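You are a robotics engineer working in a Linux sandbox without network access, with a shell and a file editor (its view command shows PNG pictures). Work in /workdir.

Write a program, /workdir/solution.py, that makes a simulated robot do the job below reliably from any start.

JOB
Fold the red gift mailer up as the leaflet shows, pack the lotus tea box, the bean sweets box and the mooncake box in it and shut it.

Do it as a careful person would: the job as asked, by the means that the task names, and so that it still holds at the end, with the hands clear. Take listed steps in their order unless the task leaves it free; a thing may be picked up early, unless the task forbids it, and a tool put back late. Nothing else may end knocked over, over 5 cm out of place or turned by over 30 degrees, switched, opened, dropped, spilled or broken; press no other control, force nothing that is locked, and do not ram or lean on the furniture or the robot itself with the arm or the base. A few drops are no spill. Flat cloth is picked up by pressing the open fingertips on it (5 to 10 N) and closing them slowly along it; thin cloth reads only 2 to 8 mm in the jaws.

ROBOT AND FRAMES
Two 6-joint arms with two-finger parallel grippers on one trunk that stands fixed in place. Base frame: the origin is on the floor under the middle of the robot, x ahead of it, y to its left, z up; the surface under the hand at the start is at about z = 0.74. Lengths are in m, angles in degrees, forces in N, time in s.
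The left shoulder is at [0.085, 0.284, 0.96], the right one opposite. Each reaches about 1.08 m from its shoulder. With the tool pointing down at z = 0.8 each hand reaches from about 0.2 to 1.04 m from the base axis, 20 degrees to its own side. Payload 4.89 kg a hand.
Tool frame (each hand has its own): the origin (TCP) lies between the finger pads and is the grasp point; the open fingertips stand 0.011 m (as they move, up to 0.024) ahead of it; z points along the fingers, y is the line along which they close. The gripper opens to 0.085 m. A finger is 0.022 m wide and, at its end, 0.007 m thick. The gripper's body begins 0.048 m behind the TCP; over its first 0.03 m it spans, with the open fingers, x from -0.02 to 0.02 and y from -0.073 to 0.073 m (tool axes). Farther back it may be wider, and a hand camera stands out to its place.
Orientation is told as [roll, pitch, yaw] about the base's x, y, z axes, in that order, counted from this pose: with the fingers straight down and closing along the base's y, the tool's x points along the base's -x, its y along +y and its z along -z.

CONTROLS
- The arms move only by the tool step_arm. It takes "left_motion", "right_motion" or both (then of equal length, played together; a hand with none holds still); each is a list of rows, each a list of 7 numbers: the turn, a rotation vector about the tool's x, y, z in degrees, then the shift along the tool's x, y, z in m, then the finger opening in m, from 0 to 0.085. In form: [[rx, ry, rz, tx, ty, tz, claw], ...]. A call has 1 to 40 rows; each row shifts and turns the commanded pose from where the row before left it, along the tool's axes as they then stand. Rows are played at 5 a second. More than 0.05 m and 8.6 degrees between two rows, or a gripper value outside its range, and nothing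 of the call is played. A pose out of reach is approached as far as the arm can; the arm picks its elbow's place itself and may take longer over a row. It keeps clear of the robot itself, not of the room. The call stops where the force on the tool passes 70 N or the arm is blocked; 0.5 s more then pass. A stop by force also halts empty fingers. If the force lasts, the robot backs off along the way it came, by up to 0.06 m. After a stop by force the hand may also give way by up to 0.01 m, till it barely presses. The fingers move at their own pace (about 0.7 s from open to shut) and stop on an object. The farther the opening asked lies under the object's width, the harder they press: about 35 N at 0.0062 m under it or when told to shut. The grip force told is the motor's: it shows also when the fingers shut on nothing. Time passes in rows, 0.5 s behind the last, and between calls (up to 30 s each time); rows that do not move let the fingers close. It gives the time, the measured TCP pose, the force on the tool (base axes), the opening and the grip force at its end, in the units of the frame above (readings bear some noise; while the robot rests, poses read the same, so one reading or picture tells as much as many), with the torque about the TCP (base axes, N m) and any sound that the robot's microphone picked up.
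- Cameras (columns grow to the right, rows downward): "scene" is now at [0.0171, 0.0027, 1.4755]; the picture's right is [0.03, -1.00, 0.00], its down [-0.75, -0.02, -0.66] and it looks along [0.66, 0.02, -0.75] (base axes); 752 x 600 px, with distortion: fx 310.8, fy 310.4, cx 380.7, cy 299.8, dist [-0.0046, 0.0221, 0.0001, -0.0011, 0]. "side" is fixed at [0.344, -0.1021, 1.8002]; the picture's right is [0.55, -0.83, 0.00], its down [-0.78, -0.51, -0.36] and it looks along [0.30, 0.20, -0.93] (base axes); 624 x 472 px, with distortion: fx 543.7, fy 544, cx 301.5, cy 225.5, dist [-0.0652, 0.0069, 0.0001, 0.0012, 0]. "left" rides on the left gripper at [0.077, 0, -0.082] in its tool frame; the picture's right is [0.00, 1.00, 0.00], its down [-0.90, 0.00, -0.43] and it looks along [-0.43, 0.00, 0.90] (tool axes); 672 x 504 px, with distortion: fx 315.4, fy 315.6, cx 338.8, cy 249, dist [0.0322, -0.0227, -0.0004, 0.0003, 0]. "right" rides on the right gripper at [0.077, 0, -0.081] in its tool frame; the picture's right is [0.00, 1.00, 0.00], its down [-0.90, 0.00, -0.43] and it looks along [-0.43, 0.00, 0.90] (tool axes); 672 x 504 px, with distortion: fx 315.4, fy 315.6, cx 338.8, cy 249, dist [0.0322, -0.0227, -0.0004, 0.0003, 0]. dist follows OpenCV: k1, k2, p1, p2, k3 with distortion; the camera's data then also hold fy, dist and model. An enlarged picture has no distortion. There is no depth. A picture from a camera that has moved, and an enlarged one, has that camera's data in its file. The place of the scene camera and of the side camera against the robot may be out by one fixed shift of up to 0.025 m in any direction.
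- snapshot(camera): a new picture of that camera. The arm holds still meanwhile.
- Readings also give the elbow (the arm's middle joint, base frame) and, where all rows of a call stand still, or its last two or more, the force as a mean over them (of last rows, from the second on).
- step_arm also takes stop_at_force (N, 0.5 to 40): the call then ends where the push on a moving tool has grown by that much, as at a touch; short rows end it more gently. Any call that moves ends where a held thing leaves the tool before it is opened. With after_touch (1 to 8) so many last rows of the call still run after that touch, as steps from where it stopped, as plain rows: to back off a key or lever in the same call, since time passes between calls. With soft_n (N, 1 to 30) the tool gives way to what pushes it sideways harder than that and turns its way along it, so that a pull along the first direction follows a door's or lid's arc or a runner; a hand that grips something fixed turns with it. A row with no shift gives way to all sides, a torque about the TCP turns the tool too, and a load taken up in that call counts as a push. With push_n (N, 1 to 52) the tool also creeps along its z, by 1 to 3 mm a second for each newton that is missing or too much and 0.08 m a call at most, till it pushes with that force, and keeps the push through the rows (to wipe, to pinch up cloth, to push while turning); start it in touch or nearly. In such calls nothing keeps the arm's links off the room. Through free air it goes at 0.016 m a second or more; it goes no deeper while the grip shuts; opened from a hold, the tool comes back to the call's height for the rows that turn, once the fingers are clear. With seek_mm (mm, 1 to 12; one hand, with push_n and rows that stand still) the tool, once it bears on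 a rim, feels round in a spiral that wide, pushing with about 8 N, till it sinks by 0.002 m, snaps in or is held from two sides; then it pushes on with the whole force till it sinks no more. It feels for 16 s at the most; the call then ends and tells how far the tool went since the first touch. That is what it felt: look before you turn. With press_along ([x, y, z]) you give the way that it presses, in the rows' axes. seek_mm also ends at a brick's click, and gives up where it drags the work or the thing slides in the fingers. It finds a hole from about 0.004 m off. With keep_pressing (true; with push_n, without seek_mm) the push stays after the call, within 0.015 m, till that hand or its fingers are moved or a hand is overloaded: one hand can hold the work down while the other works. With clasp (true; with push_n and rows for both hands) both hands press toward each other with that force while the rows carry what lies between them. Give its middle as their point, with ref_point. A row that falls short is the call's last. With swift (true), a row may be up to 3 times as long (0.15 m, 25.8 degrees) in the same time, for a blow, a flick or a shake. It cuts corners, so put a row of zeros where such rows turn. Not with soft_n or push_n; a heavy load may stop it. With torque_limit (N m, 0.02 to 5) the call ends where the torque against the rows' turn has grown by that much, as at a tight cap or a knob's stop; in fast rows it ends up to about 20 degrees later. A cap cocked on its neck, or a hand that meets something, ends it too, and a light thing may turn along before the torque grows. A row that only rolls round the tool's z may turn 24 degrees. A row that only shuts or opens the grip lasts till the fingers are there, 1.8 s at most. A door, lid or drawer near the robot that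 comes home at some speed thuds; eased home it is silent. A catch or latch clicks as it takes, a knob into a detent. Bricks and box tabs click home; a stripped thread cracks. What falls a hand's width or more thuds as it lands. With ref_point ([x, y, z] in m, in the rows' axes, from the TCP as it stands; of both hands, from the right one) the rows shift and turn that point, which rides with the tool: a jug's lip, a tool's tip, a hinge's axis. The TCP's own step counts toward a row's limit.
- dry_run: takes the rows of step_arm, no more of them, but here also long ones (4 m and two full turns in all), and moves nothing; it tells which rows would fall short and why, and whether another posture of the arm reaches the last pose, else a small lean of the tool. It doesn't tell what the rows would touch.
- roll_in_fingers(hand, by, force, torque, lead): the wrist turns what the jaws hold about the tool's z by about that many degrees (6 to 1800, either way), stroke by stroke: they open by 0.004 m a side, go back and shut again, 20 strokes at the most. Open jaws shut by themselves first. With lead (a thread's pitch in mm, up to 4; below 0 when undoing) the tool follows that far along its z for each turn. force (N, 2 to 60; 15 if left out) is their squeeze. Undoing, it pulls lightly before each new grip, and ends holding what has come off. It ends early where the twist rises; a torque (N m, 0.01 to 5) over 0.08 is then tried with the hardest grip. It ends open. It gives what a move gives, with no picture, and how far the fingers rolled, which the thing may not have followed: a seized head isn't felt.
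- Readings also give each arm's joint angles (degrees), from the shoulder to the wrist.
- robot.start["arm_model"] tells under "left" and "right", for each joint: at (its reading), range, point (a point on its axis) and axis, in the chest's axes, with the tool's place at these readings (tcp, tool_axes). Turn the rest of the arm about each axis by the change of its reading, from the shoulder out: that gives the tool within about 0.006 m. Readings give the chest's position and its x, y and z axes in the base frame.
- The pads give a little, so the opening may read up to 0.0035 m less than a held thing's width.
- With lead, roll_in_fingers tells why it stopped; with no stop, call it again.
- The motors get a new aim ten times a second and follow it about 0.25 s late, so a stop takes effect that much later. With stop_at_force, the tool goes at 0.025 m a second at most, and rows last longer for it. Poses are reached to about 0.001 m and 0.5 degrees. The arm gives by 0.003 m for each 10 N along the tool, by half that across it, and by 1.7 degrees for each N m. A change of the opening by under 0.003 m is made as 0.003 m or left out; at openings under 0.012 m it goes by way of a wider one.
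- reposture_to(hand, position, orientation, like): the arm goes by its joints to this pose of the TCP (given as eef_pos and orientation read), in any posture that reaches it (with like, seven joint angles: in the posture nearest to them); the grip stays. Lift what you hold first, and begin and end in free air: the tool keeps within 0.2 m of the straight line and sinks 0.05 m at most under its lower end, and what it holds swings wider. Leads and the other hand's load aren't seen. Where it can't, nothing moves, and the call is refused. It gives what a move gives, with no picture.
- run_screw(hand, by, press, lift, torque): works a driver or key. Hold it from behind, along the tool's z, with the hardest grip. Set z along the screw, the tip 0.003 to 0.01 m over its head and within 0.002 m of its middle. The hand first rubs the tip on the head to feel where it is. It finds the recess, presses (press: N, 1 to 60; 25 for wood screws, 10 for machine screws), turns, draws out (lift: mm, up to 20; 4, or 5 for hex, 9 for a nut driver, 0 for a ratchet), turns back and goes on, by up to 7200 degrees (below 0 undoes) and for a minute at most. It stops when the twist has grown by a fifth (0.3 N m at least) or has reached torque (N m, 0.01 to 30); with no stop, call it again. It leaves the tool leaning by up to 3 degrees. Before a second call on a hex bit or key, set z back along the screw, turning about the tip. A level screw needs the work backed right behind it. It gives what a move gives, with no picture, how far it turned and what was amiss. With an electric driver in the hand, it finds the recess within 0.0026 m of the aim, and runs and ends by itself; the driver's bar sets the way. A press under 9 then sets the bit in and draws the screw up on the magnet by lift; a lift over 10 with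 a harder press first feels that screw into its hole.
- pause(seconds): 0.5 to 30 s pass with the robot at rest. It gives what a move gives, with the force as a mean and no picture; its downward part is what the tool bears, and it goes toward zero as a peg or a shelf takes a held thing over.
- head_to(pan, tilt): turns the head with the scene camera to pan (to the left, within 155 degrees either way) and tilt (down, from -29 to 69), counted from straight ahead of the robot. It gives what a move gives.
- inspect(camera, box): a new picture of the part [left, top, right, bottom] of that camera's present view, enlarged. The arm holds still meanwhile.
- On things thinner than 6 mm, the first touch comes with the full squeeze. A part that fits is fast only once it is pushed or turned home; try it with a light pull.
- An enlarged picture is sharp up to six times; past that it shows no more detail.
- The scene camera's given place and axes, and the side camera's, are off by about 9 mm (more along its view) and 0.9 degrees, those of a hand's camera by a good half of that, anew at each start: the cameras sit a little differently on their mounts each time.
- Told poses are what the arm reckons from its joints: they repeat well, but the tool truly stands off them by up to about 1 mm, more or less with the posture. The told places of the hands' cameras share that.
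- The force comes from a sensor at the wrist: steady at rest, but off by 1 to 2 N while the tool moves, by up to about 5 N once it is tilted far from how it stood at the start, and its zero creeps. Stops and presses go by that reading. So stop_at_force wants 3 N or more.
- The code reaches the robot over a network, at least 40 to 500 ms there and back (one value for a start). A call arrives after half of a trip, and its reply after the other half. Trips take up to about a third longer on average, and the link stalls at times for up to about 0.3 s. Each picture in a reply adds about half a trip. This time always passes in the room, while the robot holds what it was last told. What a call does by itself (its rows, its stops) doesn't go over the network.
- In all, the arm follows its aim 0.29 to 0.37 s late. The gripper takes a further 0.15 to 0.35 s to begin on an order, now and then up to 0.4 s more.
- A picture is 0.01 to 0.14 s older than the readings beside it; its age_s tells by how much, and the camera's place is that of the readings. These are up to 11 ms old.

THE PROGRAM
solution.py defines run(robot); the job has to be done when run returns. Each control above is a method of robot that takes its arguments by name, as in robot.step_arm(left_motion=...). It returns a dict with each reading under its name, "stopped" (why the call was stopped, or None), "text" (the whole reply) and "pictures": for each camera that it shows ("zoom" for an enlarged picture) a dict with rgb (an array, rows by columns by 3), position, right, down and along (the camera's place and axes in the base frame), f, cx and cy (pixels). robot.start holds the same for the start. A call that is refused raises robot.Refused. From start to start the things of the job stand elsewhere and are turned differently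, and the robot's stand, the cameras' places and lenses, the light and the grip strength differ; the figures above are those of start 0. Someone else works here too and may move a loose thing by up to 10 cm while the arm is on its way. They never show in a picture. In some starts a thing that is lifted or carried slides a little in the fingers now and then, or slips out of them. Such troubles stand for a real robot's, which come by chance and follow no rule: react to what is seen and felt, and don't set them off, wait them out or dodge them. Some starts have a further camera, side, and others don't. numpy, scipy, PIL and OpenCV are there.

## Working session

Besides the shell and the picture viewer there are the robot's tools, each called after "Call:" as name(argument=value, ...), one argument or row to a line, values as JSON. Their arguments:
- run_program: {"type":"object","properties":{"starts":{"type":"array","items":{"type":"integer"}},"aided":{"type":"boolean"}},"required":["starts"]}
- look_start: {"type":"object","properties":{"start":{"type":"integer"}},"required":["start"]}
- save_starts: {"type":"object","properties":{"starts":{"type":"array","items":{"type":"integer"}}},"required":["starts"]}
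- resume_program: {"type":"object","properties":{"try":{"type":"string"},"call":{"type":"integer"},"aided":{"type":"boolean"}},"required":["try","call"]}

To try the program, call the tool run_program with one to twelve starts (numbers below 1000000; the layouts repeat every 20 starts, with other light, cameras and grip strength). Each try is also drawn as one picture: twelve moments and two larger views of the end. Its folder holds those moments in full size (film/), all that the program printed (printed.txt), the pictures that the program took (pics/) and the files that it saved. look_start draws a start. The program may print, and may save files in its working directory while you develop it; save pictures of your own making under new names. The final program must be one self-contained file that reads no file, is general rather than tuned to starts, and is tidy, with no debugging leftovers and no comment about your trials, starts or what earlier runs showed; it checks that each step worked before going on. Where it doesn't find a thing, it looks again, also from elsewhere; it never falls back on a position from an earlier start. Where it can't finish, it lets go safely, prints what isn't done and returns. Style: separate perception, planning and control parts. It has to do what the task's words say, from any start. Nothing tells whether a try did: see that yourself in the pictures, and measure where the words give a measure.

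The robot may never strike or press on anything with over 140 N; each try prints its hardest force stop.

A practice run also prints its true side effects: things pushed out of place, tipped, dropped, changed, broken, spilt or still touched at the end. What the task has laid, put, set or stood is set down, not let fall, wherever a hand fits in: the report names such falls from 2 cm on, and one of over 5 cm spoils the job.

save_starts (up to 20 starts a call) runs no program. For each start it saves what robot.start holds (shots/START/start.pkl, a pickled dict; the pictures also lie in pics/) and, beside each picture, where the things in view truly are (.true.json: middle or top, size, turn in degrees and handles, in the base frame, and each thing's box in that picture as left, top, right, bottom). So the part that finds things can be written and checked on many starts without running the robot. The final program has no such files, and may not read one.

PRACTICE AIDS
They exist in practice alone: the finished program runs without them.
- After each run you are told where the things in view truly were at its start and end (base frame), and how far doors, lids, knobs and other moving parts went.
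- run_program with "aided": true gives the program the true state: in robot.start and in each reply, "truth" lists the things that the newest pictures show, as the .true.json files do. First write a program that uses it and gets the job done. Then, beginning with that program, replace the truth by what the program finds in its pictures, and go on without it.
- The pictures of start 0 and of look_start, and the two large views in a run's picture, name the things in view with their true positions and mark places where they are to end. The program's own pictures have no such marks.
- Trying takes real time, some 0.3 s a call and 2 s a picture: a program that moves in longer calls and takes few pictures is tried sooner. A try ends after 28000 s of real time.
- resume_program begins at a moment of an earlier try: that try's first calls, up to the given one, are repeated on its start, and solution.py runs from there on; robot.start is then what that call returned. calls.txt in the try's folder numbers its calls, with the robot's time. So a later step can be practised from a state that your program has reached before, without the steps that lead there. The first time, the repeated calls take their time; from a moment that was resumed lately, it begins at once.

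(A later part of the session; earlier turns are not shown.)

```bash
cd /workdir; cat src/a_head.py src/b_model.py src/e_control.py
```

```text
"""Fold the red gift mailer, pack three boxes in it and shut it.

Lengths are in mm and angles in degrees.  The mailer's own frame has its origin
on the table under the middle of its floor, y toward the lid and z up.
"""
from functools import cached_property, partial

import cv2
import numpy as np
from scipy.spatial.transform import Rotation

LEFT, RIGHT = -1, 1
HAND_NAME = {LEFT: "left", RIGHT: "right"}


class Trouble(Exception):
    """A step did not work out."""


def sin(a):
    return np.sin(np.radians(a))


def cos(a):
    return np.cos(np.radians(a))


def wrap(a, period=360):
    return (a + period / 2) % period - period / 2


def turn(axis, angle):
    return cv2.Rodrigues(np.radians(np.multiply(axis, float(angle))))[0]


def turn_z(angle):
    return np.array([[cos(angle), -sin(angle), 0], [sin(angle), cos(angle), 0], [0, 0, 1]])


def steps(first, last, most):
    """Values from first to last, both included, at most `most` apart."""
    return np.linspace(first, last, max(1, int(np.ceil(abs(last - first) / most))) + 1)


def blend(x, *knots):
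    """The piecewise linear function through the knots (x, value), at x."""
    xs = [k[0] for k in knots]
    values = np.array([k[1] for k in knots], float)
    if values.ndim == 1:
        return np.interp(x, xs, values)
    return np.array([np.interp(x, xs, column) for column in values.T])


# ---------------------------------------------------------------- hand poses
#
# A pose is [x, y, z, camera, lean x, lean y, gap]: the point midway between the
# fingertips, the azimuth of the hand's camera side, the angles by which the hand's
# body leans toward x and toward y, and the opening.

TOOL_DOWN = np.diag([-1.0, 1.0, -1.0])
FINGER_HALF_WIDTH, FINGER_THICKNESS = 11.0, 7.0


def tool_axes(pose):
    return turn((-pose[5], pose[4], 0), 1) @ turn_z(pose[3] + 180) @ TOOL_DOWN


def tip_ahead(gap):
    """How far the fingertips stand ahead of the TCP."""
    return np.sqrt(57.5 ** 2 - (gap / 2 - 5.7) ** 2) - 33


def tcp_of(pose):
    return pose[:3] - tool_axes(pose)[:, 2] * tip_ahead(pose[6])


def pose_at(point, camera, lean=(0, 0), gap=0):
    return np.array([*point, camera, *lean, gap], float)


def pose_pushing(point, way, camera, lean=(0, 0), gap=0):
    """The pose whose fingertips, pushing along `way`, just touch a plane through `point`."""
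    pose = pose_at(point, camera, lean, gap)
    x, y, _ = np.abs(np.dot(way, tool_axes(pose)))
    pose[:3] -= np.multiply(way, FINGER_HALF_WIDTH * x + (gap / 2 + FINGER_THICKNESS) * y)
    return pose


def pose_with_finger(point, which, camera, lean=(0, 0), gap=0, outer=False):
    """The pose that puts the pad's end (or the back) of the finger on the side `which` at `point`."""
    pose = pose_at(point, camera, lean, gap)
    across = tool_axes(pose)[:, 1]
    pose[:3] -= across * np.sign(across @ which) * (gap / 2 + outer * FINGER_THICKNESS)
    return pose


def pose_touching(point, way, which, camera, lean=(0, 0), gap=0):
    """Like pose_pushing, for the one finger on the side `which`."""
    pose = pose_at(point, camera, lean, gap)
    axes = tool_axes(pose)
    x, y, _ = np.abs(np.dot(way, axes))
    pose[:3] -= np.multiply(way, FINGER_HALF_WIDTH * x + FINGER_THICKNESS / 2 * y)
    pose[:3] -= axes[:, 1] * np.sign(axes[:, 1] @ which) * (gap + FINGER_THICKNESS) / 2
    return pose


def shifted(pose, x=0, y=0, z=0):
    return pose + [x, y, z, 0, 0, 0, 0]


def swung(pose, pivot, axis, angle):
    """The pose, turned as a whole about the level axis through `pivot`."""
    swing = turn(axis, angle)
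    return pose_from(pivot + swing @ (pose[:3] - pivot), swing @ tool_axes(pose), pose[6])


def pose_from(point, axes, gap):
    body = -axes[:, 2]
    lean = body[:2] / max(np.hypot(*body[:2]), 1e-9) * np.degrees(np.arccos(min(body[2], 1)))
    camera = turn((-lean[1], lean[0], 0), -1) @ axes[:, 0]
    return pose_at(point, np.degrees(np.arctan2(camera[1], camera[0])), lean, gap)


def with_gap(pose, gap):
    return np.array([*pose[:6], gap])


def opened(pose, gap):
    """The pose after the fingers alone have moved, whose tips draw back as they open."""
    return with_gap(shifted(pose, *tool_axes(pose)[:, 2] * (tip_ahead(gap) - tip_ahead(pose[6]))), gap)


class Frame:
    """A frame standing on the table; mirrored, it lets one plan serve both sides."""

    def __init__(self, origin, yaw, side=RIGHT):
        self.origin, self.yaw, self.side = np.array(origin, float), yaw, side
        self.axes = turn_z(yaw) * [side, 1, 1]

    def seen_from(self, side):
        return Frame(self.origin, self.yaw, side)

    def point(self, local):
        return self.origin + np.asarray(local) @ self.axes.T

    def local(self, point):
        return (np.asarray(point) - self.origin) @ self.axes

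    def __call__(self, pose):
        """A pose, or a list of them, in the base frame."""
        if isinstance(pose, list):
            return [self(p) for p in pose]
        camera = self.yaw + (pose[3] if self.side == RIGHT else 180 - pose[3])
        return pose_at(self.point(pose[:3]), camera, self.axes[:2, :2] @ pose[4:6], pose[6])


# --------------------------------------------------------- the mailer's model

CARD = 2.9
HALF_DEPTH, HALF_WIDTH, HEIGHT = 56.6, 93.3, 62.9
SIDE_NAME = HAND_NAME


class Panel:
    """A convex piece of the flat blank, hinged to its parent about `axis` through `pivot`."""

    def __init__(self, parent, pivot, axis, outline):
        self.parent, self.pivot, self.axis = parent, np.array([*pivot, 0.0]), np.array([*axis, 0.0])
        self.outline = np.array([(x, y, 0) for x, y in outline], float)
        runs = np.roll(self.outline, -1, 0) - self.outline
        normals = np.cross(runs, (0, 0, 1)) / np.linalg.norm(runs, axis=1)[:, None]
        self.normals = normals * np.sign(normals[0] @ (self.outline[0] - self.outline.mean(0)))
        self.reaches = (self.normals * self.outline).sum(1)
        marks = [(corner + run * u, normal) for corner, run, normal in zip(self.outline, runs, self.normals)
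                 for n in [int(np.linalg.norm(run) / 4)] for u in (np.arange(n) + 1) / (n + 1)]
        marks = [(p, normal) for p, normal in marks if abs(p[0]) > 14 or p[1] > -110]    # not at the thumb notch
        self.rim, self.rim_normals = map(np.array, zip(*marks))


def blank_panels():
    def both(half):
        return half + [(-x, y) for x, y in reversed(half)]

    panels = {
        "floor": Panel(None, (0, 0), (1, 0), both([(93.3, -56.6), (93.3, 56.6)])),
        "front wall": Panel("floor", (0, -56.6), (-1, 0), both([(91.4, -56.6), (91.4, -119.5)])),
        "back wall": Panel("floor", (0, 56.6), (1, 0), both([(91.4, 56.6), (91.4, 119.7)])),
        "lid": Panel("back wall", (0, 119.7), (1, 0), both([(83.3, 119.7), (83.3, 229.4)])),
        "tuck flap": Panel("lid", (0, 229.4), (1, 0), both(
            [(78, 229.4), (78, 264), (76.3, 272.7), (71.6, 279.9), (64.4, 284.6), (56, 286.3)])),
    }
    ear = [(90, 59.9), (139, 59.9), (143, 63), (143, 101.5), (117, 116), (90, 118)]
    wing = [(82, 123), (92, 124.5), (103, 130), (114, 139), (125, 152), (136.5, 169), (136.5, 204), (82, 223)]
    for side, name in SIDE_NAME.items():
        for part, parent, outline in (
                ("front ear", "front wall", [(x, -y) for x, y in ear]),
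                ("back ear", "back wall", ear),
                ("lid wing", "lid", wing),
                ("outer wall", "floor", [(93.3, -58), (156.2, -58), (156.2, 58), (93.3, 58)]),
                ("wall top", f"{name} outer wall", [(156.2, -54.3), (163.1, -54), (163.1, 54), (156.2, 54.3)]),
                ("inner wall", f"{name} wall top", [(163.1, -54), (224.6, -51), (224.6, 51), (163.1, 54)])):
            outline = [(side * x, y) for x, y in outline]
            panels[f"{name} {part}"] = Panel(parent, outline[0], (0, -side), outline)
    return panels


PANELS = blank_panels()
SLOTS = np.array([(sx * 87.2, sy * y, 0) for sx in (-1, 1) for sy in (-1, 1) for y in steps(22, 38, 4)])


def placed_panels(state):
    """Axes and offset of each panel, which take the flat blank's points to the base frame.

    The state holds x, y, z (of the table) and yaw, and the angle of each panel's crease.
    """
    placed = {"floor": (turn_z(state["yaw"]), np.array([state["x"], state["y"], state["z"] + CARD / 2]))}
    for name, panel in PANELS.items():
        if panel.parent:
            axes, offset = placed[panel.parent]
            fold = turn(panel.axis, state[name])
            placed[name] = axes @ fold, offset + axes @ (panel.pivot - fold @ panel.pivot)
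    return placed


def covers(state, points, margin):
    """Which of the points lie within about `margin` of the flat blank."""
    flat = Frame((state["x"], state["y"], 0), state["yaw"]).local(points)
    return np.any([(flat @ panel.normals.T <= panel.reaches + margin).all(-1) for panel in PANELS.values()], 0)


LOTUS, BEAN, MOONCAKE = "lotus tea box", "bean sweets box", "mooncake box"
BOX_SIZE = {LOTUS: (45, 80, 20), BEAN: (40, 75, 18), MOONCAKE: (52, 52, 22)}
CUBE = np.array([(x, y, z) for x in (-0.5, 0.5) for y in (-0.5, 0.5) for z in (0, 1)])


class Box(Frame):
    """A box as it stands: its frame lies under its middle, and `size` goes along that frame's axes."""

    def __init__(self, x, y, z, yaw, size):
        super().__init__((x, y, z), yaw)
        self.size = size
        self.symmetry = 90 if size[0] == size[1] else 180

    def corners(self):
        return self.point(CUBE * self.size)

    def lies_flat(self):
        return self.size[2] == min(self.size)

    def agrees_with(self, other):
        return (self.size == other.size and np.linalg.norm(self.origin - other.origin) < 3
                and abs(wrap(self.yaw - other.yaw, self.symmetry)) < 5)


# ------------------------------------------------------------------- control

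CAMERA_AZIMUTH_FROM = {LEFT: -30, RIGHT: -330}   # each wrist turns through 360 degrees from here


class Arms:
    """Plays paths of poses on the two arms and keeps their latest readings."""

    def __init__(self, robot):
        self.robot = robot
        self.reading = robot.start
        self.clicks = 0
        self.aim = {hand: self.pose(hand) for hand in HAND_NAME}

    def read(self, hand, what):
        return np.array(self.reading[f"{HAND_NAME[hand]}_{what}"], float)

    def force(self, hand):
        return self.read(hand, "wrist_force")

    def pose(self, hand):
        axes = Rotation.from_euler("xyz", self.read(hand, "orientation"), degrees=True).as_matrix() @ TOOL_DOWN
        gap = float(np.clip(self.read(hand, "width") * 1000, 0, 85))
        tip = self.read(hand, "eef_pos") * 1000 + axes[:, 2] * tip_ahead(gap)
        return self.unwound(hand, pose_from(tip, axes, gap))

    @staticmethod
    def unwound(hand, pose):
        pose = np.array(pose, float)
        pose[3] = (pose[3] - CAMERA_AZIMUTH_FROM[hand]) % 360 + CAMERA_AZIMUTH_FROM[hand]
        return pose

    def adopt_measured(self, hand):
        self.aim[hand] = opened(self.pose(hand), self.aim[hand][6])

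    def trim(self):
        """With both hands in free air, take up the small offset between their aims and their places."""
        for hand in HAND_NAME:
            tcp = self.read(hand, "eef_pos") * 1000
            self.aim[hand][:3] += 0.7 * (tcp - tcp_of(self.aim[hand]))
            if np.abs(self.pose(hand)[3:6] - self.aim[hand][3:6]).max() > 0.7:
                self.adopt_measured(hand)

    def press(self, contacts, force):
        """Press the fingertips, now just above the poses {hand: pose}, on what lies there."""
        free = {hand: self.force(hand)[2] for hand in contacts}
        depth = {hand: force / 2.6 for hand in contacts}
        for _ in range(3):
            self.go({hand: shifted(pose, z=-depth[hand]) for hand, pose in contacts.items()}, step=5)
            missing = {hand: force - (self.force(hand)[2] - free[hand]) for hand in contacts}
            if all(abs(value) < 0.2 * force + 0.5 for value in missing.values()):
                return
            depth = {hand: depth[hand] + np.clip(missing[hand] / 2.8, -4, 4) for hand in contacts}
        if max(missing.values()) > 0.5 * force:
            raise Trouble("a hand does not bear on the mailer")

    def grip(self, hand, gap):
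        """Move the fingers alone."""
        self.go({hand: [opened(self.aim[hand], gap)] * 3})

    def holds(self, hand, width):
        return abs(self.pose(hand)[6] - width) < 2.2 and self.read(hand, "grip_force") > 1.5

    def move(self, paths, step=45, carrying=False, **options):
        """Move the hands together along {hand: poses}, `step` mm a row at most.

        Card that leaves the fingers ends a call too, which matters only when `carrying`.
        Returns why the move was cut short, or None.
        """
        rows = self.sampled(paths, step)
        retries = 0 if carrying else 3
        while len(next(iter(rows.values()))):
            motions = {HAND_NAME[h] + "_motion": self.encoded(h, poses[:40]) for h, poses in rows.items()}
            self.reading = self.robot.step_arm(**motions, **options)
            self.clicks += self.reading["text"].count("click")
            why = self.reading["stopped"] or ("out of reach" if "out of reach" in self.reading["text"] else None)
            if why:
                for hand in rows:
                    self.adopt_measured(hand)
                if "held thing left" not in why or not retries:
                    return why
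                retries -= 1
                done = max(np.linalg.norm(p[:40, :3] - self.aim[h][:3], axis=1).argmin() for h, p in rows.items())
                rows = self.sampled({h: list(p[min(done + 1, len(p) - 1):]) for h, p in rows.items()}, step)
                continue
            for hand, poses in rows.items():
                self.aim[hand] = poses[:40][-1]
            rows = {hand: poses[40:] for hand, poses in rows.items()}
        return None

    def go(self, paths, step=45, **options):
        """Like move, for a move that must not be cut short."""
        why = self.move(paths, step, **options)
        if why:
            raise Trouble(f"a move was cut short: {why}")

    def sampled(self, paths, step):
        paths = {h: [self.unwound(h, p) for p in (path if isinstance(path, list) else [path])]
                 for h, path in paths.items()}
        count = max(map(len, paths.values()))
        paths = {h: [self.aim[h]] + path + path[-1:] * (count - len(path)) for h, path in paths.items()}
        rows = {hand: [] for hand in paths}
        for i in range(count):
            n = 1
            for path in paths.values():
                change = path[i + 1] - path[i]
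                swing = np.hypot(change[3], np.hypot(*change[4:6])) + 0.3 * min(abs(change[3]), np.hypot(*change[4:6]))
                shift = max(np.linalg.norm(change[:3]), np.linalg.norm(tcp_of(path[i + 1]) - tcp_of(path[i])))
                n = max(n, int(np.ceil(shift / step)), int(np.ceil(swing / 7.5)), int(np.ceil(abs(change[6]) / 22)))
            for hand, path in paths.items():
                rows[hand] += list(np.linspace(path[i], path[i + 1], n + 1)[1:])
        return {hand: np.array(poses) for hand, poses in rows.items()}

    def encoded(self, hand, poses):
        rows, before = [], self.aim[hand]
        for pose in poses:
            axes = tool_axes(before)
            swing = Rotation.from_matrix(axes.T @ tool_axes(pose)).as_rotvec(degrees=True)
            shift = (tcp_of(pose) - tcp_of(before)) @ axes / 1000
            rows.append([float(v) for v in (*swing, *shift, np.clip(pose[6] / 1000, 0, 0.085))])
            before = pose
        return rows

    def wait(self, seconds):
        self.reading = self.robot.pause(seconds=seconds)
```

```bash
cd /workdir; cat src/c_vision.py; cat dev/x_dev.py dev/x5.py
```

```text
# ---------------------------------------------------------------- perception

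TABLE_TINT = (-0.23, -0.27)    # logarithms of its red and its blue over its green


class Picture:
    """A camera picture.  `mount` corrects the camera's told place: a turn and a shift in its own axes."""

    def __init__(self, camera, data, mount):
        self.camera, self.mount = camera, mount
        self.told_position = np.array(data["position"], float) * 1000
        u, _, v = np.linalg.svd(np.array([data["right"], data["down"], data["along"]], float))
        self.told_axes = u @ v
        self.focal = np.array([data["f"], data.get("fy", data["f"])], float)
        self.centre = np.array([data["cx"], data["cy"]], float)
        self.distortion = np.array(data.get("dist", np.zeros(5)), float)
        self.rgb = cv2.GaussianBlur(np.asarray(data["rgb"], np.float32), (0, 0), 0.6)
        red, green, _ = np.moveaxis(self.rgb, 2, 0)
        self.excess = red - green
        self.redness = self.excess / (red + green + 20)
        evidence = np.where(self.redness > 0.2, 1, -0.7 * (green > 60)).astype(np.float32)   # a dark hand hides things
        self.evidence = cv2.resize(evidence, None, fx=0.5, fy=0.5, interpolation=cv2.INTER_AREA)

    @cached_property
    def colours(self):
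        """Masks of the table's green, the card's red, the hands' dark grey and each box's own colour."""
        logs = np.log(self.rgb + 8)
        tint = logs[..., ::2] - logs[..., 1:2] - TABLE_TINT
        table = (np.abs(tint).max(2) < 0.16) & (self.rgb[..., 1] > 60)
        brightness = 130
        if table.sum() > 2000:
            tint, brightness = tint - np.median(tint[table], 0), np.median(self.rgb[table, 1])
        red, blue = np.moveaxis(tint, 2, 0)
        lit = self.rgb.max(2) > 45
        grey = (np.abs(red - 0.2) < 0.16) & (np.abs(blue - 0.2) < 0.26) & (self.rgb[..., 1] < 0.65 * brightness)
        return {"table": lit & (np.abs(tint).max(2) < 0.14), "card": (self.redness > 0.2) & (blue > -0.35),
                "dark": ~lit | grey,
                LOTUS: (self.rgb[..., 1] > 35) & (red < 0.02) & (blue < -0.18),
                BEAN: lit & (red < 0.12) & (blue > 0.43),
                MOONCAKE: lit & (np.abs(red - 0.48) < 0.22) & (blue < -0.35)}

    def place(self):
        return self.told_position + self.mount[3:] @ self.told_axes, turn(self.mount[:3], 1) @ self.told_axes

    def project(self, points):
        position, axes = self.place()
        q = (np.asarray(points) - position) @ axes.T
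        x, y = np.moveaxis(np.clip(q[..., :2] / np.maximum(q[..., 2:], 1), -1.6, 1.6), -1, 0)
        k1, k2, p1, p2, k3 = self.distortion
        r = np.minimum(x * x + y * y, 2.5)
        radial = 1 + r * (k1 + r * (k2 + r * k3))
        bent = np.stack([x * radial + 2 * p1 * x * y + p2 * (r + 2 * x * x),
                         y * radial + 2 * p2 * x * y + p1 * (r + 2 * y * y)], -1)
        return self.centre + self.focal * bent

    def rays(self, pixels):
        flat = ((np.asarray(pixels, float) - self.centre) / self.focal).reshape(-1, 1, 2)
        flat = cv2.undistortPoints(flat, np.eye(3), self.distortion).reshape(-1, 2)
        return np.c_[flat, np.ones(len(flat))] @ self.place()[1]

    def on_level(self, pixels, z):
        """Where the pixels' rays meet the level plane at the height z."""
        position, rays = self.place()[0], self.rays(pixels)
        return position + rays * ((z - position[2]) / np.minimum(rays[:, 2], -1e-3))[:, None]

    def shows(self, pixels, margin=4):
        return np.all((pixels > margin) & (pixels < np.array(self.excess.shape[::-1]) - 1 - margin), -1)

    @staticmethod
    def sample(image, pixels):
        pixels = pixels.astype(np.float32)
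        return cv2.remap(image, pixels[..., 0], pixels[..., 1], cv2.INTER_LINEAR, borderMode=cv2.BORDER_REPLICATE)

    def profiles(self, image, pixels, normals, offsets):
        return self.sample(image, pixels[:, None] + normals[:, None] * offsets[None, :, None])


def peaks(strength, offsets):
    """The offset, finer than the grid, and the height of each row's highest peak."""
    rows, i = np.arange(len(strength)), strength[:, 1:-1].argmax(1) + 1
    before, top, after = strength[rows, i - 1], strength[rows, i], strength[rows, i + 1]
    nudge = np.clip(0.5 * (before - after) / np.minimum(before - 2 * top + after, -1e-6), -0.5, 0.5)
    return offsets[i] + nudge * (offsets[1] - offsets[0]), top


def gauss_newton_step(values, spreads, prior, residuals, scale):
    """Improve `values` (a list of (container, key)) on robustly weighted residuals and a Gaussian prior."""
    now = residuals()
    jacobian = np.zeros((len(now), len(values)))
    for i, (holder, key) in enumerate(values):
        holder[key] += 0.05
        jacobian[:, i] = (residuals() - now) / 0.05
        holder[key] -= 0.05
    drift = np.array([holder[key] for holder, key in values]) - prior
    step = np.zeros(len(values))
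    for _ in range(4):
        weights = 1 / (1 + ((now + jacobian @ step) / scale) ** 2) ** 2 / 4
        step = -np.linalg.solve(jacobian.T @ (jacobian * weights[:, None]) + np.diag(spreads ** -2.0),
                                jacobian.T @ (now * weights) + drift / spreads ** 2)
    for (holder, key), change in zip(values, step):
        holder[key] += change


def card_depths(placed, origin, rays):
    """For each panel and ray, the multiple of the ray at which it meets the panel, or infinity."""
    depths = np.full((len(PANELS), len(rays)), np.inf)
    for row, (name, panel) in zip(depths, PANELS.items()):
        axes, offset = placed[name]
        start, ways = (origin - offset) @ axes, rays @ axes
        depth = -start[2] / np.where(np.abs(ways[:, 2]) < 1e-9, 1e-9, ways[:, 2])
        inside = ((start + ways * depth[:, None]) @ panel.normals.T <= panel.reaches + 0.7).all(1) & (depth > 0)
        row[inside] = depth[inside]
    return depths


class Marks:
    """The points of the mailer that should show in a picture, on its outline or on a pale line."""

    def __init__(self, picture, state):
        self.picture = picture
        placed, eye = placed_panels(state), picture.place()[0]
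        groups = [(name, panel.rim, panel.rim_normals, False) for name, panel in PANELS.items()]
        groups.append(("floor", SLOTS, np.tile([1.0, 0, 0], (len(SLOTS), 1)), True))
        panel, flat, spot, across, line, usable = map(np.concatenate, zip(*(
            self.candidates(placed, eye, state["z"], *group) for group in groups)))
        pixels = picture.project(spot)
        usable &= picture.shows(pixels)
        panel, flat, spot, across, line, pixels = (a[usable] for a in (panel, flat, spot, across, line, pixels))
        normals = picture.project(spot + across) - pixels
        normals /= np.maximum(np.linalg.norm(normals, axis=1), 1e-9)[:, None]
        pixel_size = (np.linalg.norm(spot - eye, axis=1) / picture.focal[0])[:, None]
        depths = card_depths(placed, eye, spot - eye)
        depths[panel, np.arange(len(panel))] = np.inf
        hidden = depths.min(0) < 0.985
        backed, fronted = (np.isfinite(card_depths(placed, eye, spot + across * pixel_size * k - eye)).any(0)
                           for k in (4, -2.5))
        keep = ~hidden & fronted & (line | ~backed)
        self.panel, self.flat, self.normals, self.line = panel[keep], flat[keep], normals[keep], (line & backed)[keep]
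        self.across = across[keep]

    @staticmethod
    def candidates(placed, eye, table, name, rim, rim_normals, slot):
        axes, offset = placed[name]
        view = (eye - offset) @ axes - rim
        view /= np.linalg.norm(view, axis=1)[:, None]
        facing, cut_facing = view[:, 2], (view * rim_normals).sum(1)
        pale = np.abs(rim_normals[:, 1]) > 0.5     # cuts across the flutes are cream, cuts along them red
        line = slot | pale & (cut_facing > 0.45) & ((rim @ axes[2] + offset[2]) > table + 12)
        depth = np.where(line, 0, np.where((cut_facing > 0) & ~pale, -1, 1) * np.sign(facing) * CARD / 2)
        flat = rim + depth[:, None] * [0, 0, 1]
        across = np.cross(np.cross(rim_normals, (0, 0, 1)), view)
        across *= np.sign((across * rim_normals).sum(1))[:, None]
        across /= np.maximum(np.linalg.norm(across, axis=1), 1e-9)[:, None]
        usable = line | (np.abs(facing) > 0.15)
        index = np.full(len(rim), list(PANELS).index(name))
        return index, flat, flat @ axes.T + offset, across @ axes.T, line, usable

    def pixels(self, placed):
        axes, offsets = map(np.array, zip(*placed.values()))
        return self.picture.project(np.einsum("nij,nj->ni", axes[self.panel], self.flat) + offsets[self.panel])

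    def seek(self, placed, reach):
        """Look along each mark's normal for its edge or line."""
        pixels, picture = self.pixels(placed), self.picture
        self.found, self.targets = np.zeros(len(pixels), bool), pixels
        if not len(pixels):
            return
        offsets = steps(-reach, reach, 0.5)

        def at(image, shift):
            return picture.profiles(image, pixels, self.normals, offsets + shift)

        inner, outer = at(picture.redness, -2.5), at(picture.redness, 2.5)
        fall = (at(picture.excess, -0.75) - at(picture.excess, 0.75)) / 25
        edge = np.minimum(fall, 1 + fall / 10) * (inner > 0.17) * (outer < 0.15) * (inner - outer > 0.13)
        inner, outer = at(picture.redness, -3.5), at(picture.redness, 3.5)
        dip = (np.minimum(inner, outer) - (at(picture.redness, -0.7) + at(picture.redness, 0.7)) / 2) / 0.15
        line = np.minimum(dip, 1 + dip / 10) * (np.minimum(inner, outer) > 0.2)
        strength = np.where(self.line[:, None], line, edge) * (1 - 0.03 * (offsets / reach) ** 2)
        offset, height = peaks(strength, offsets)
        self.found = (height > 0.35) & (np.abs(offset) < reach - 0.6)
        self.targets = pixels + self.normals * offset[:, None]

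    def misfit(self, placed):
        return ((self.pixels(placed) - self.targets) * self.normals).sum(1)[self.found]


def fit_mailer(pictures, state, spreads, mounts=(), reaches=(12, 8, 5, 3, 3, 3)):
    """Refine the state's entries named in `spreads`, and the given mounts, on the pictures' edges.

    Returns the share of the marks that show where they should.
    """
    values = [(state, key) for key in spreads] + [(mount, i) for mount in mounts for i in range(6)]
    sigmas = np.array(list(spreads.values()) + [0.6, 0.6, 0.6, 5, 5, 5] * len(mounts), float)
    prior = np.array([state[key] for key in spreads] + [0] * 6 * len(mounts), float)

    def residuals():
        placed = placed_panels(state)
        return np.concatenate([m.misfit(placed) for m in marks])

    for reach in reaches:
        marks = [Marks(picture, state) for picture in pictures]
        for m in marks:
            m.seek(placed_panels(state), reach)
        gauss_newton_step(values, sigmas, prior, residuals, max(1.2, reach / 2.5))
    return np.sum(np.abs(residuals()) < 1.5) / max(sum(len(m.panel) for m in marks), 100)


def find_table_edge(pictures, z):
    """The table's near edge as a frame: x along the edge to the right, y onto the table."""
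    xs, ys = steps(150, 800, 1), steps(-450, 450, 10)
    grid = np.stack([*np.meshgrid(xs, ys), np.full((len(ys), len(xs)), z)], -1)
    points = []
    for picture in pictures:
        pixels = picture.project(grid)
        seen = cv2.erode(picture.shows(pixels).astype(np.uint8), np.ones((1, 25), np.uint8)) > 0
        redness = picture.sample(picture.redness, pixels)
        mean = cv2.blur(redness, (9, 1))
        before, after = np.roll(mean, 7, 1), np.roll(mean, -7, 1)
        lit = cv2.erode(picture.sample(picture.rgb[..., 1].copy(), pixels), np.ones((1, 25), np.uint8)) > 45
        fall = (np.roll(redness, 1, 1) - np.roll(redness, -1, 1)) * (
            seen & lit & (before - after > 0.07) & (after < -0.05) & (np.abs(before - 0.05) < 0.1))
        x, height = peaks(fall, xs)
        points += [(a, b) for a, b, h in zip(x, ys, height) if h > 0.012]
    points = np.array(points).reshape(-1, 2)
    lines = [(x - slope * y, slope) for x, y in points[::3] for slope in steps(-0.06, 0.06, 0.01)]
    near = max((np.abs(points[:, 0] - x - slope * points[:, 1]) < 3 for x, slope in lines), key=np.sum, default=[])
    if np.sum(near) < 12:
        return None
    slope, x = np.polyfit(points[near, 1], points[near, 0], 1)
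    return Frame((x, 0, z), -90 - np.degrees(slope))


def overlap(pictures, state):
    """How well the mailer's silhouette covers what is red and spares what is not."""
    placed = placed_panels(state)
    outlines = [panel.outline @ placed[name][0].T + placed[name][1] for name, panel in PANELS.items()]
    ends = np.cumsum([len(outline) for outline in outlines])[:-1]
    total = 0.0
    for picture in pictures:
        mask = np.zeros(picture.evidence.shape, np.uint8)
        for polygon in np.split(((picture.project(np.vstack(outlines)) - 0.5) * 4).astype(np.int32), ends):
            cv2.fillConvexPoly(mask, polygon, 1, cv2.LINE_8, 3)
        total += cv2.mean(picture.evidence, mask)[0] * cv2.countNonZero(mask)
    return total


def climb(rate, state, strides, halvings=2):
    """The best rating that is reached by steps from the state, and the state that has it."""
    best = rate(state)
    for scale in 0.5 ** np.arange(halvings + 1):
        improved = True
        while improved:
            improved = False
            for key, stride in strides.items():
                for change in (stride * scale, -stride * scale):
                    trial = {**state, key: state[key] + change}
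                    score = rate(trial)
                    if score > best:
                        best, state, improved = score, trial, True
                        break
    return best, state


def search_mailer(pictures, state):
    """The mailer's place, sought at every turn round the largest patch of red."""
    patches = []
    for picture in pictures:
        red = cv2.morphologyEx((picture.redness > 0.2).astype(np.uint8), cv2.MORPH_OPEN, np.ones((5, 5), np.uint8))
        _, _, stats, middles = cv2.connectedComponentsWithStats(red)
        patches += [(area, picture.on_level([middle], state["z"])[0])
                    for area, middle in zip(stats[1:, cv2.CC_STAT_AREA], middles[1:])]
    if not patches:
        raise Trouble("the mailer is not in sight")
    middle = max(patches, key=lambda patch: patch[0])[1]
    trials = []
    for yaw in range(-180, 180, 20):
        x, y, _ = middle - turn_z(yaw) @ (0, 45, 0)
        trials.append(climb(partial(overlap, pictures), {**state, "x": x, "y": y, "yaw": yaw}, {"x": 24, "y": 24, "yaw": 8}, 1))
    return climb(partial(overlap, pictures), max(trials, key=lambda trial: trial[0])[1], {"x": 6, "y": 6, "yaw": 2}, 1)[1]


def box_cover(picture, image, state):
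    """The sum of the image over a box's silhouette, and the silhouette's area."""
    outline = cv2.convexHull(picture.project(Box(**state).corners()).astype(np.float32))[:, 0]
    low = np.clip(outline.min(0).astype(int) - 1, 0, np.array(image.shape[::-1]) - 2)
    part = image[low[1]:max(int(outline[:, 1].max()), low[1]) + 2, low[0]:max(int(outline[:, 0].max()), low[0]) + 2]
    mask = np.zeros(part.shape, np.uint8)
    cv2.fillConvexPoly(mask, np.round((outline - low) * 8).astype(np.int32), 255, cv2.LINE_AA, 3)
    return float(np.sum(part * mask)) / 255, max(cv2.contourArea(outline), 1)


def fit_box(picture, name, z):
    """The named box as the picture shows it, standing at the height z, and how well it shows; or None."""
    colours = picture.colours
    own = cv2.morphologyEx(colours[name].astype(np.uint8), cv2.MORPH_OPEN, np.ones((2, 2), np.uint8))
    other = np.any([colours[key] for key in colours if key not in (name, "dark")], 0)
    face = cv2.morphologyEx((~other & ~colours["dark"]).astype(np.uint8), cv2.MORPH_CLOSE, np.ones((5, 5), np.uint8))
    evidence = np.where(face, 0.8 + 0.4 * own, -1.0 * other).astype(np.float32)
    _, _, stats, middles = cv2.connectedComponentsWithStats(own)
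    width, length, height = BOX_SIZE[name]

    def rate(state):
        return box_cover(picture, evidence, state)[0]

    found = []
    for i in np.argsort(-stats[1:, cv2.CC_STAT_AREA])[:3] + 1:
        x, y, _ = spot = picture.on_level([middles[i]], z + height)[0]
        pixel_size = np.linalg.norm(spot - picture.place()[0]) / picture.focal[0]
        if pixel_size > 2.2 or stats[i, cv2.CC_STAT_AREA] * pixel_size ** 2 < 90:
            continue
        fits = []
        for size, weight in (((width, length, height), 1), ((height, length, width), 0.88),
                             ((height, width, length), 0.85)):
            trials = [climb(rate, {"x": x, "y": y, "z": z, "yaw": yaw, "size": size}, {"x": 10, "y": 10, "yaw": 12}, 1)
                      for yaw in range(0, 180, 45)]
            score, state = climb(rate, max(trials, key=lambda trial: trial[0])[1], {"x": 2, "y": 2, "yaw": 3}, 3)
            fits.append((score * weight, state))
        state = max(fits, key=lambda fit: fit[0])[1]
        score, area = box_cover(picture, evidence, state)
        with_margin = box_cover(picture, evidence, {**state, "size": np.add(state["size"], (20, 20, 0))})[0]
        coloured = box_cover(picture, own.astype(np.float32), state)[0]
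        if score > 0.55 * area and with_margin < 0.85 * score and coloured > 0.05 * area:
            found.append((Box(**state), score / area))
    return max(found, key=lambda fit: fit[1], default=None)


def bare(picture, spot, radius):
    """Whether the picture shows nothing but the table round the spot."""
    pixels = picture.project(spot + [(r * cos(a), r * sin(a), 0) for r in steps(0, radius, 15) for a in range(0, 360, 15)])
    return picture.shows(pixels).all() and picture.sample(picture.colours["table"].astype(np.float32), pixels[None]).mean() > 0.97


class Sight:
    """Takes pictures and keeps what they tell about the table, the mailer and the boxes."""

    def __init__(self, robot):
        self.robot = robot
        self.mounts = {camera: np.zeros(6) for camera in ("left", "right", "scene")}
        self.state = {"x": 0.0, "y": 0.0, "z": 740.0, "yaw": 0.0, **{name: 0.0 for name in PANELS if name != "floor"}}
        self.fixed = set()       # creases that are locked in place
        self.table = None
        self.boxes = {}

    def picture(self, camera):
        return Picture(camera, self.robot.snapshot(camera=camera)["pictures"][camera], self.mounts[camera])

    def hand_pictures(self):
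        return [self.picture(camera) for camera in HAND_NAME.values()]

    def mailer(self):
        return Frame([self.state[key] for key in "xyz"], self.state["yaw"])

    def angle(self, panel):
        return self.state[panel]

    def expect_at(self, place):
        self.state.update(x=place.origin[0], y=place.origin[1], yaw=place.yaw)

    def lock(self, angles):
        self.state.update(angles)
        self.fixed.update(angles)

    def glance(self):
        """Find the blank and the table's edge roughly, with the head's camera."""
        scene = [self.picture("scene")]
        self.state = search_mailer(scene, self.state)
        self.table = find_table_edge(scene, self.state["z"])
        return self.table is not None

    def calibrate(self, pictures):
        """Fit the hand cameras' mounts together with the flat blank's place, then find the table's edge."""
        self.state = climb(partial(overlap, pictures), self.state, {"x": 12, "y": 12, "yaw": 3})[1]
        support = fit_mailer(pictures, self.state, {"x": 20, "y": 20, "yaw": 5, "z": 1},
                             [self.mounts[camera] for camera in HAND_NAME.values()], (14, 12, 8, 5, 3, 3, 3))
        table = find_table_edge([p for p in pictures if self.table.local(p.place()[0])[1] > 30], self.state["z"])
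        self.table = table or self.table
        return support > 0.6 and table is not None

    def look(self, expected):
        """Follow the mailer with both hand cameras; `expected` holds the angles of newly folded creases."""
        pictures = self.hand_pictures()
        rate = partial(overlap, pictures)
        loose = [name for name in PANELS if name not in self.fixed and (self.state.get(name) or name in expected)]
        state = {**self.state, **expected}
        for _ in range(2):
            state = climb(rate, state, {"x": 12, "y": 12, "yaw": 4})[1]
            for name, angle in expected.items():
                best = max(({**state, name: other} for other in steps(0, 100, 10)), key=rate)
                if rate(best) > rate(state) + 60:
                    state = best
            state = climb(rate, state, {"x": 3, "y": 3, "yaw": 1, **dict.fromkeys(expected, 6)}, 1)[1]
            self.support = fit_mailer(pictures, state, {"x": 5, "y": 5, "yaw": 2, **dict.fromkeys(loose, 6)})
            if self.support > 0.45:
                self.state = state
                return True
            state = search_mailer(pictures, state)
        return False

    def inside(self, box):
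        x, y, _ = np.abs(self.mailer().local(box.origin))
        return x < HALF_WIDTH - 15 and y < HALF_DEPTH - 8 and self.angle("front wall") > 45

    def find_box(self, name, pictures):
        """The named box as the pictures show it best, or None."""
        fits = []
        for picture in pictures:
            fit = fit_box(picture, name, self.state["z"])
            if fit and self.inside(fit[0]):
                fit = fit_box(picture, name, self.state["z"] + CARD)
            if fit and self.table.local(fit[0].origin)[1] > 0:
                fits.append(fit)
        self.boxes[name] = max(fits, key=lambda fit: fit[1])[0] if fits else None
        return self.boxes[name]


# ---- development only
import os, builtins, time, pickle
try: SID=int(os.getcwd().split('start')[-1].split('_')[0])
except Exception: SID=0
_log=open('log.txt','w'); _full=open('full.txt','w')
def print(*a,**k): builtins.print(*a,file=_log,flush=True); builtins.print(*a,file=_full,flush=True)
ab=lambda k:''.join(w[0] for w in k.split()) if ' ' in k else k
class Spy:
    def __init__(s,robot):
        s.r=robot; s.sim=type(robot).__name__ in('Sim','Kin'); s.old={}; s.old2={}; s.start=robot.start; s.Refused=robot.Refused; s.T={}; s.n=0; s.notes=[]; s.all=[]; s.last=robot.start; s.note(robot.start); s.job=None; s.pics=[]; s.fmax=0
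    def note(s,r):
        for t in r.get('truth') or []: s.T[t['name'].replace('red gift mailer ','')]=t
        s.seen=[t['name'].replace('red gift mailer ','') for t in r.get('truth') or []]
        if 'left_eef_pos' in r:
            s.last=r
            if s.n:
                s.notes=[l[:200] for l in r['text'].split('\n') if not l.startswith(('t:','left_','right_','chest','head pan')) and 'joints allow' not in l and 'picture' not in l]; s.all+=s.notes
                s.fmax=max(s.fmax,*[np.linalg.norm(r[h+'_wrist_force']) for h in('left','right')])
        return r
    def __getattr__(s,k):
        f=getattr(s.r,k)
        def g(**a):
            s.n+=1; r=s.note(f(**a))
            if k=='snapshot': s.pics=(s.pics+[(a['camera'],r['pictures'].get(a['camera']))])[-2:]
            if k in('step_arm','pause') and s.job: builtins.print(s.line(),*s.notes,file=_full,flush=True)
            return r
        return g
    def frame(s):
        m=s.T.get('red gift mailer'); return Frame((m['centre'][0]*1000,m['centre'][1]*1000,740),m['yaw']) if m else s.job.sight.mailer()
    def angles(s): return {k:t['now'] for k,t in s.T.items() if 'now' in t}
    def changed(s,old):
        ch={k:round(v) for k,v in s.angles().items() if abs(v-old.get(k,0))>1.5}; old.update(ch); return ' '.join(f'{ab(k)}{v}' for k,v in ch.items())
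    def where(s):
        F=s.frame(); m=s.T.get('red gift mailer',{}); return f"@{F.origin[0]:.0f},{F.origin[1]:.0f},{F.yaw:.0f}"+(f" tilt{m['tilt']:.0f}" if m.get('tilt') else '')
    def line(s):
        F=s.frame(); o=[]; a=s.job.arms; keep=a.reading; a.reading=s.last
        for h in (LEFT,RIGHT):
            t=F.local(a.pose(h)[:3])
            if t[2]<160 or np.hypot(*t[:2])<150: o.append(f"{'LR'[h>0]} {t[0]:.0f},{t[1]:.0f},{t[2]:.1f} F"+','.join(f'{x:.0f}' for x in a.force(h)@F.axes)+(f" w{a.pose(h)[6]:.0f}" if a.pose(h)[6]>1.5 else ''))
        a.reading=keep; return f"#{s.n} t{s.last['t']:.0f} "+' | '.join(o)+' '+s.where()+' '+s.changed(s.old)
    def box(s,name):
        t=s.T[name]; return Box(t['centre'][0]*1000,t['centre'][1]*1000,740,t['yaw'],BOX_SIZE[name])
    def boxes(s):
        F=s.frame(); return ' '.join(f"{n[0]}:{F.local(s.box(n).origin)[0]:.0f},{F.local(s.box(n).origin)[1]:.0f},{s.T[n]['centre'][2]*1000-740:.0f},{wrap(s.box(n).yaw-F.yaw,90):.0f}" for n in BOX_SIZE if n in s.T)
class TruthSight(Sight):
    def sync(s):
        F=s.robot.frame(); s.state.update(s.robot.angles(),x=F.origin[0],y=F.origin[1],yaw=F.yaw); s.table=Frame((s.robot.r.edge*1000,0,740),-90); return True
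    def picture(s,camera): s.robot.snapshot(camera=camera)
    def glance(s): return s.sync()
    def calibrate(s,p): return s.sync()
    def look(s,e): s.robot.snapshot(camera='left'); return s.sync()
    def find_box(s,name,p):
        b=s.boxes[name]=s.robot.box(name); b.origin[2]+=CARD*s.inside(b); return b
def devjob(robot):
    global bare
    s=Spy(robot); J=s.job=Job(s); V=J.sight
    if s.sim: V=J.sight=TruthSight(s); bare=lambda *a:True
    else:
        look,fb,cal=V.look,V.find_box,V.calibrate
        def dump(tag,**k): pickle.dump(dict(pics=dict(s.pics),truth=dict(s.T),seen=s.seen,mounts=V.mounts,**k),open(f'{tag}_{s.n:03d}.pkl','wb'))
        def lk(e):
            st=dict(V.state); fx=set(V.fixed); r=look(e); dump('look',state=st,fixed=fx,expected=e); F=s.frame(); A=s.angles(); er=(V.mailer().origin-F.origin)[:2]; ey=wrap(V.state['yaw']-F.yaw)
            bad=[k for k in PANELS if k in s.seen and k not in V.fixed and abs(V.state[k]-A[k])>4]
            t=f"  look {r} {V.support:.2f} {er.round(1)} {ey:.1f} "+' '.join(f"{ab(k)}{V.state[k]:.0f}"+(f"({A[k]:.0f})" if k in s.seen else '') for k in dict.fromkeys([*e,*bad]))
            print(t) if not r or np.hypot(*er)>2.5 or abs(ey)>1.5 or bad or not s.T else builtins.print(t,file=_full); return r
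        def fbx(n,p):
            b=fb(n,p); dump('box',name=n,state=dict(V.state)); er=(b.origin-s.box(n).origin)[:2] if b and n in s.T else None
            t=f'  box {n[:4]} '+(f'{b.origin.round()} {b.yaw:.0f} {b.size} err {er if er is None else er.round(1)}' if b else 'none')
            print(t) if not b or er is not None and np.hypot(*er)>4 else builtins.print(t,file=_full); return b
        def cl(p):
            r=cal(p); print('  calib',r,(V.mailer().origin-s.frame().origin).round(1),'edge',V.table.origin[0].round(1),round(V.table.yaw,1)); return r
        V.look,V.find_box,V.calibrate=lk,fbx,cl
    def logged(what,f):
        def g():
            r='X'; builtins.print('--',what,file=_full)
            try: r=f(); return r
            finally:
                notes=dict.fromkeys(' '.join(s.all).split(' ')) if s.sim else dict.fromkeys(n[:110] for n in s.all if 'click' not in n)
                print(f"#{s.n} t{s.last['t']:.0f} {what.split(' the ')[1][:14]}: {r} F{s.fmax:.0f}",s.where(),s.changed(s.old2),s.boxes() if 'box' in what or 'shut' in what else '',*notes); s.all=[]; s.fmax=0
        return g
    J.to_do=[(w,logged(w,f)) for w,f in J.to_do]; return J
def run(robot):
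    J=devjob(robot)
    try: tune(J); J.work()
    except (Trouble,robot.Refused) as e: print('STOP',e); J.let_go()
    print('left to do',len(J.to_do))
def tune(J): pass
def tune(J):
    global LID_DWELL,LID_PEAK
    if SID%2: LID_DWELL,LID_PEAK=12,97
    w,f=J.to_do[-1]; n=[0]
    def g():
        n[0]+=1
        if n[0]>2: return True
        r=f()
        if r: J.arms.wait(15); print('after 15 s',J.robot.angles()['lid'],J.robot.angles()['tuck flap'])
        return r
    J.to_do[-1]=w,g
```

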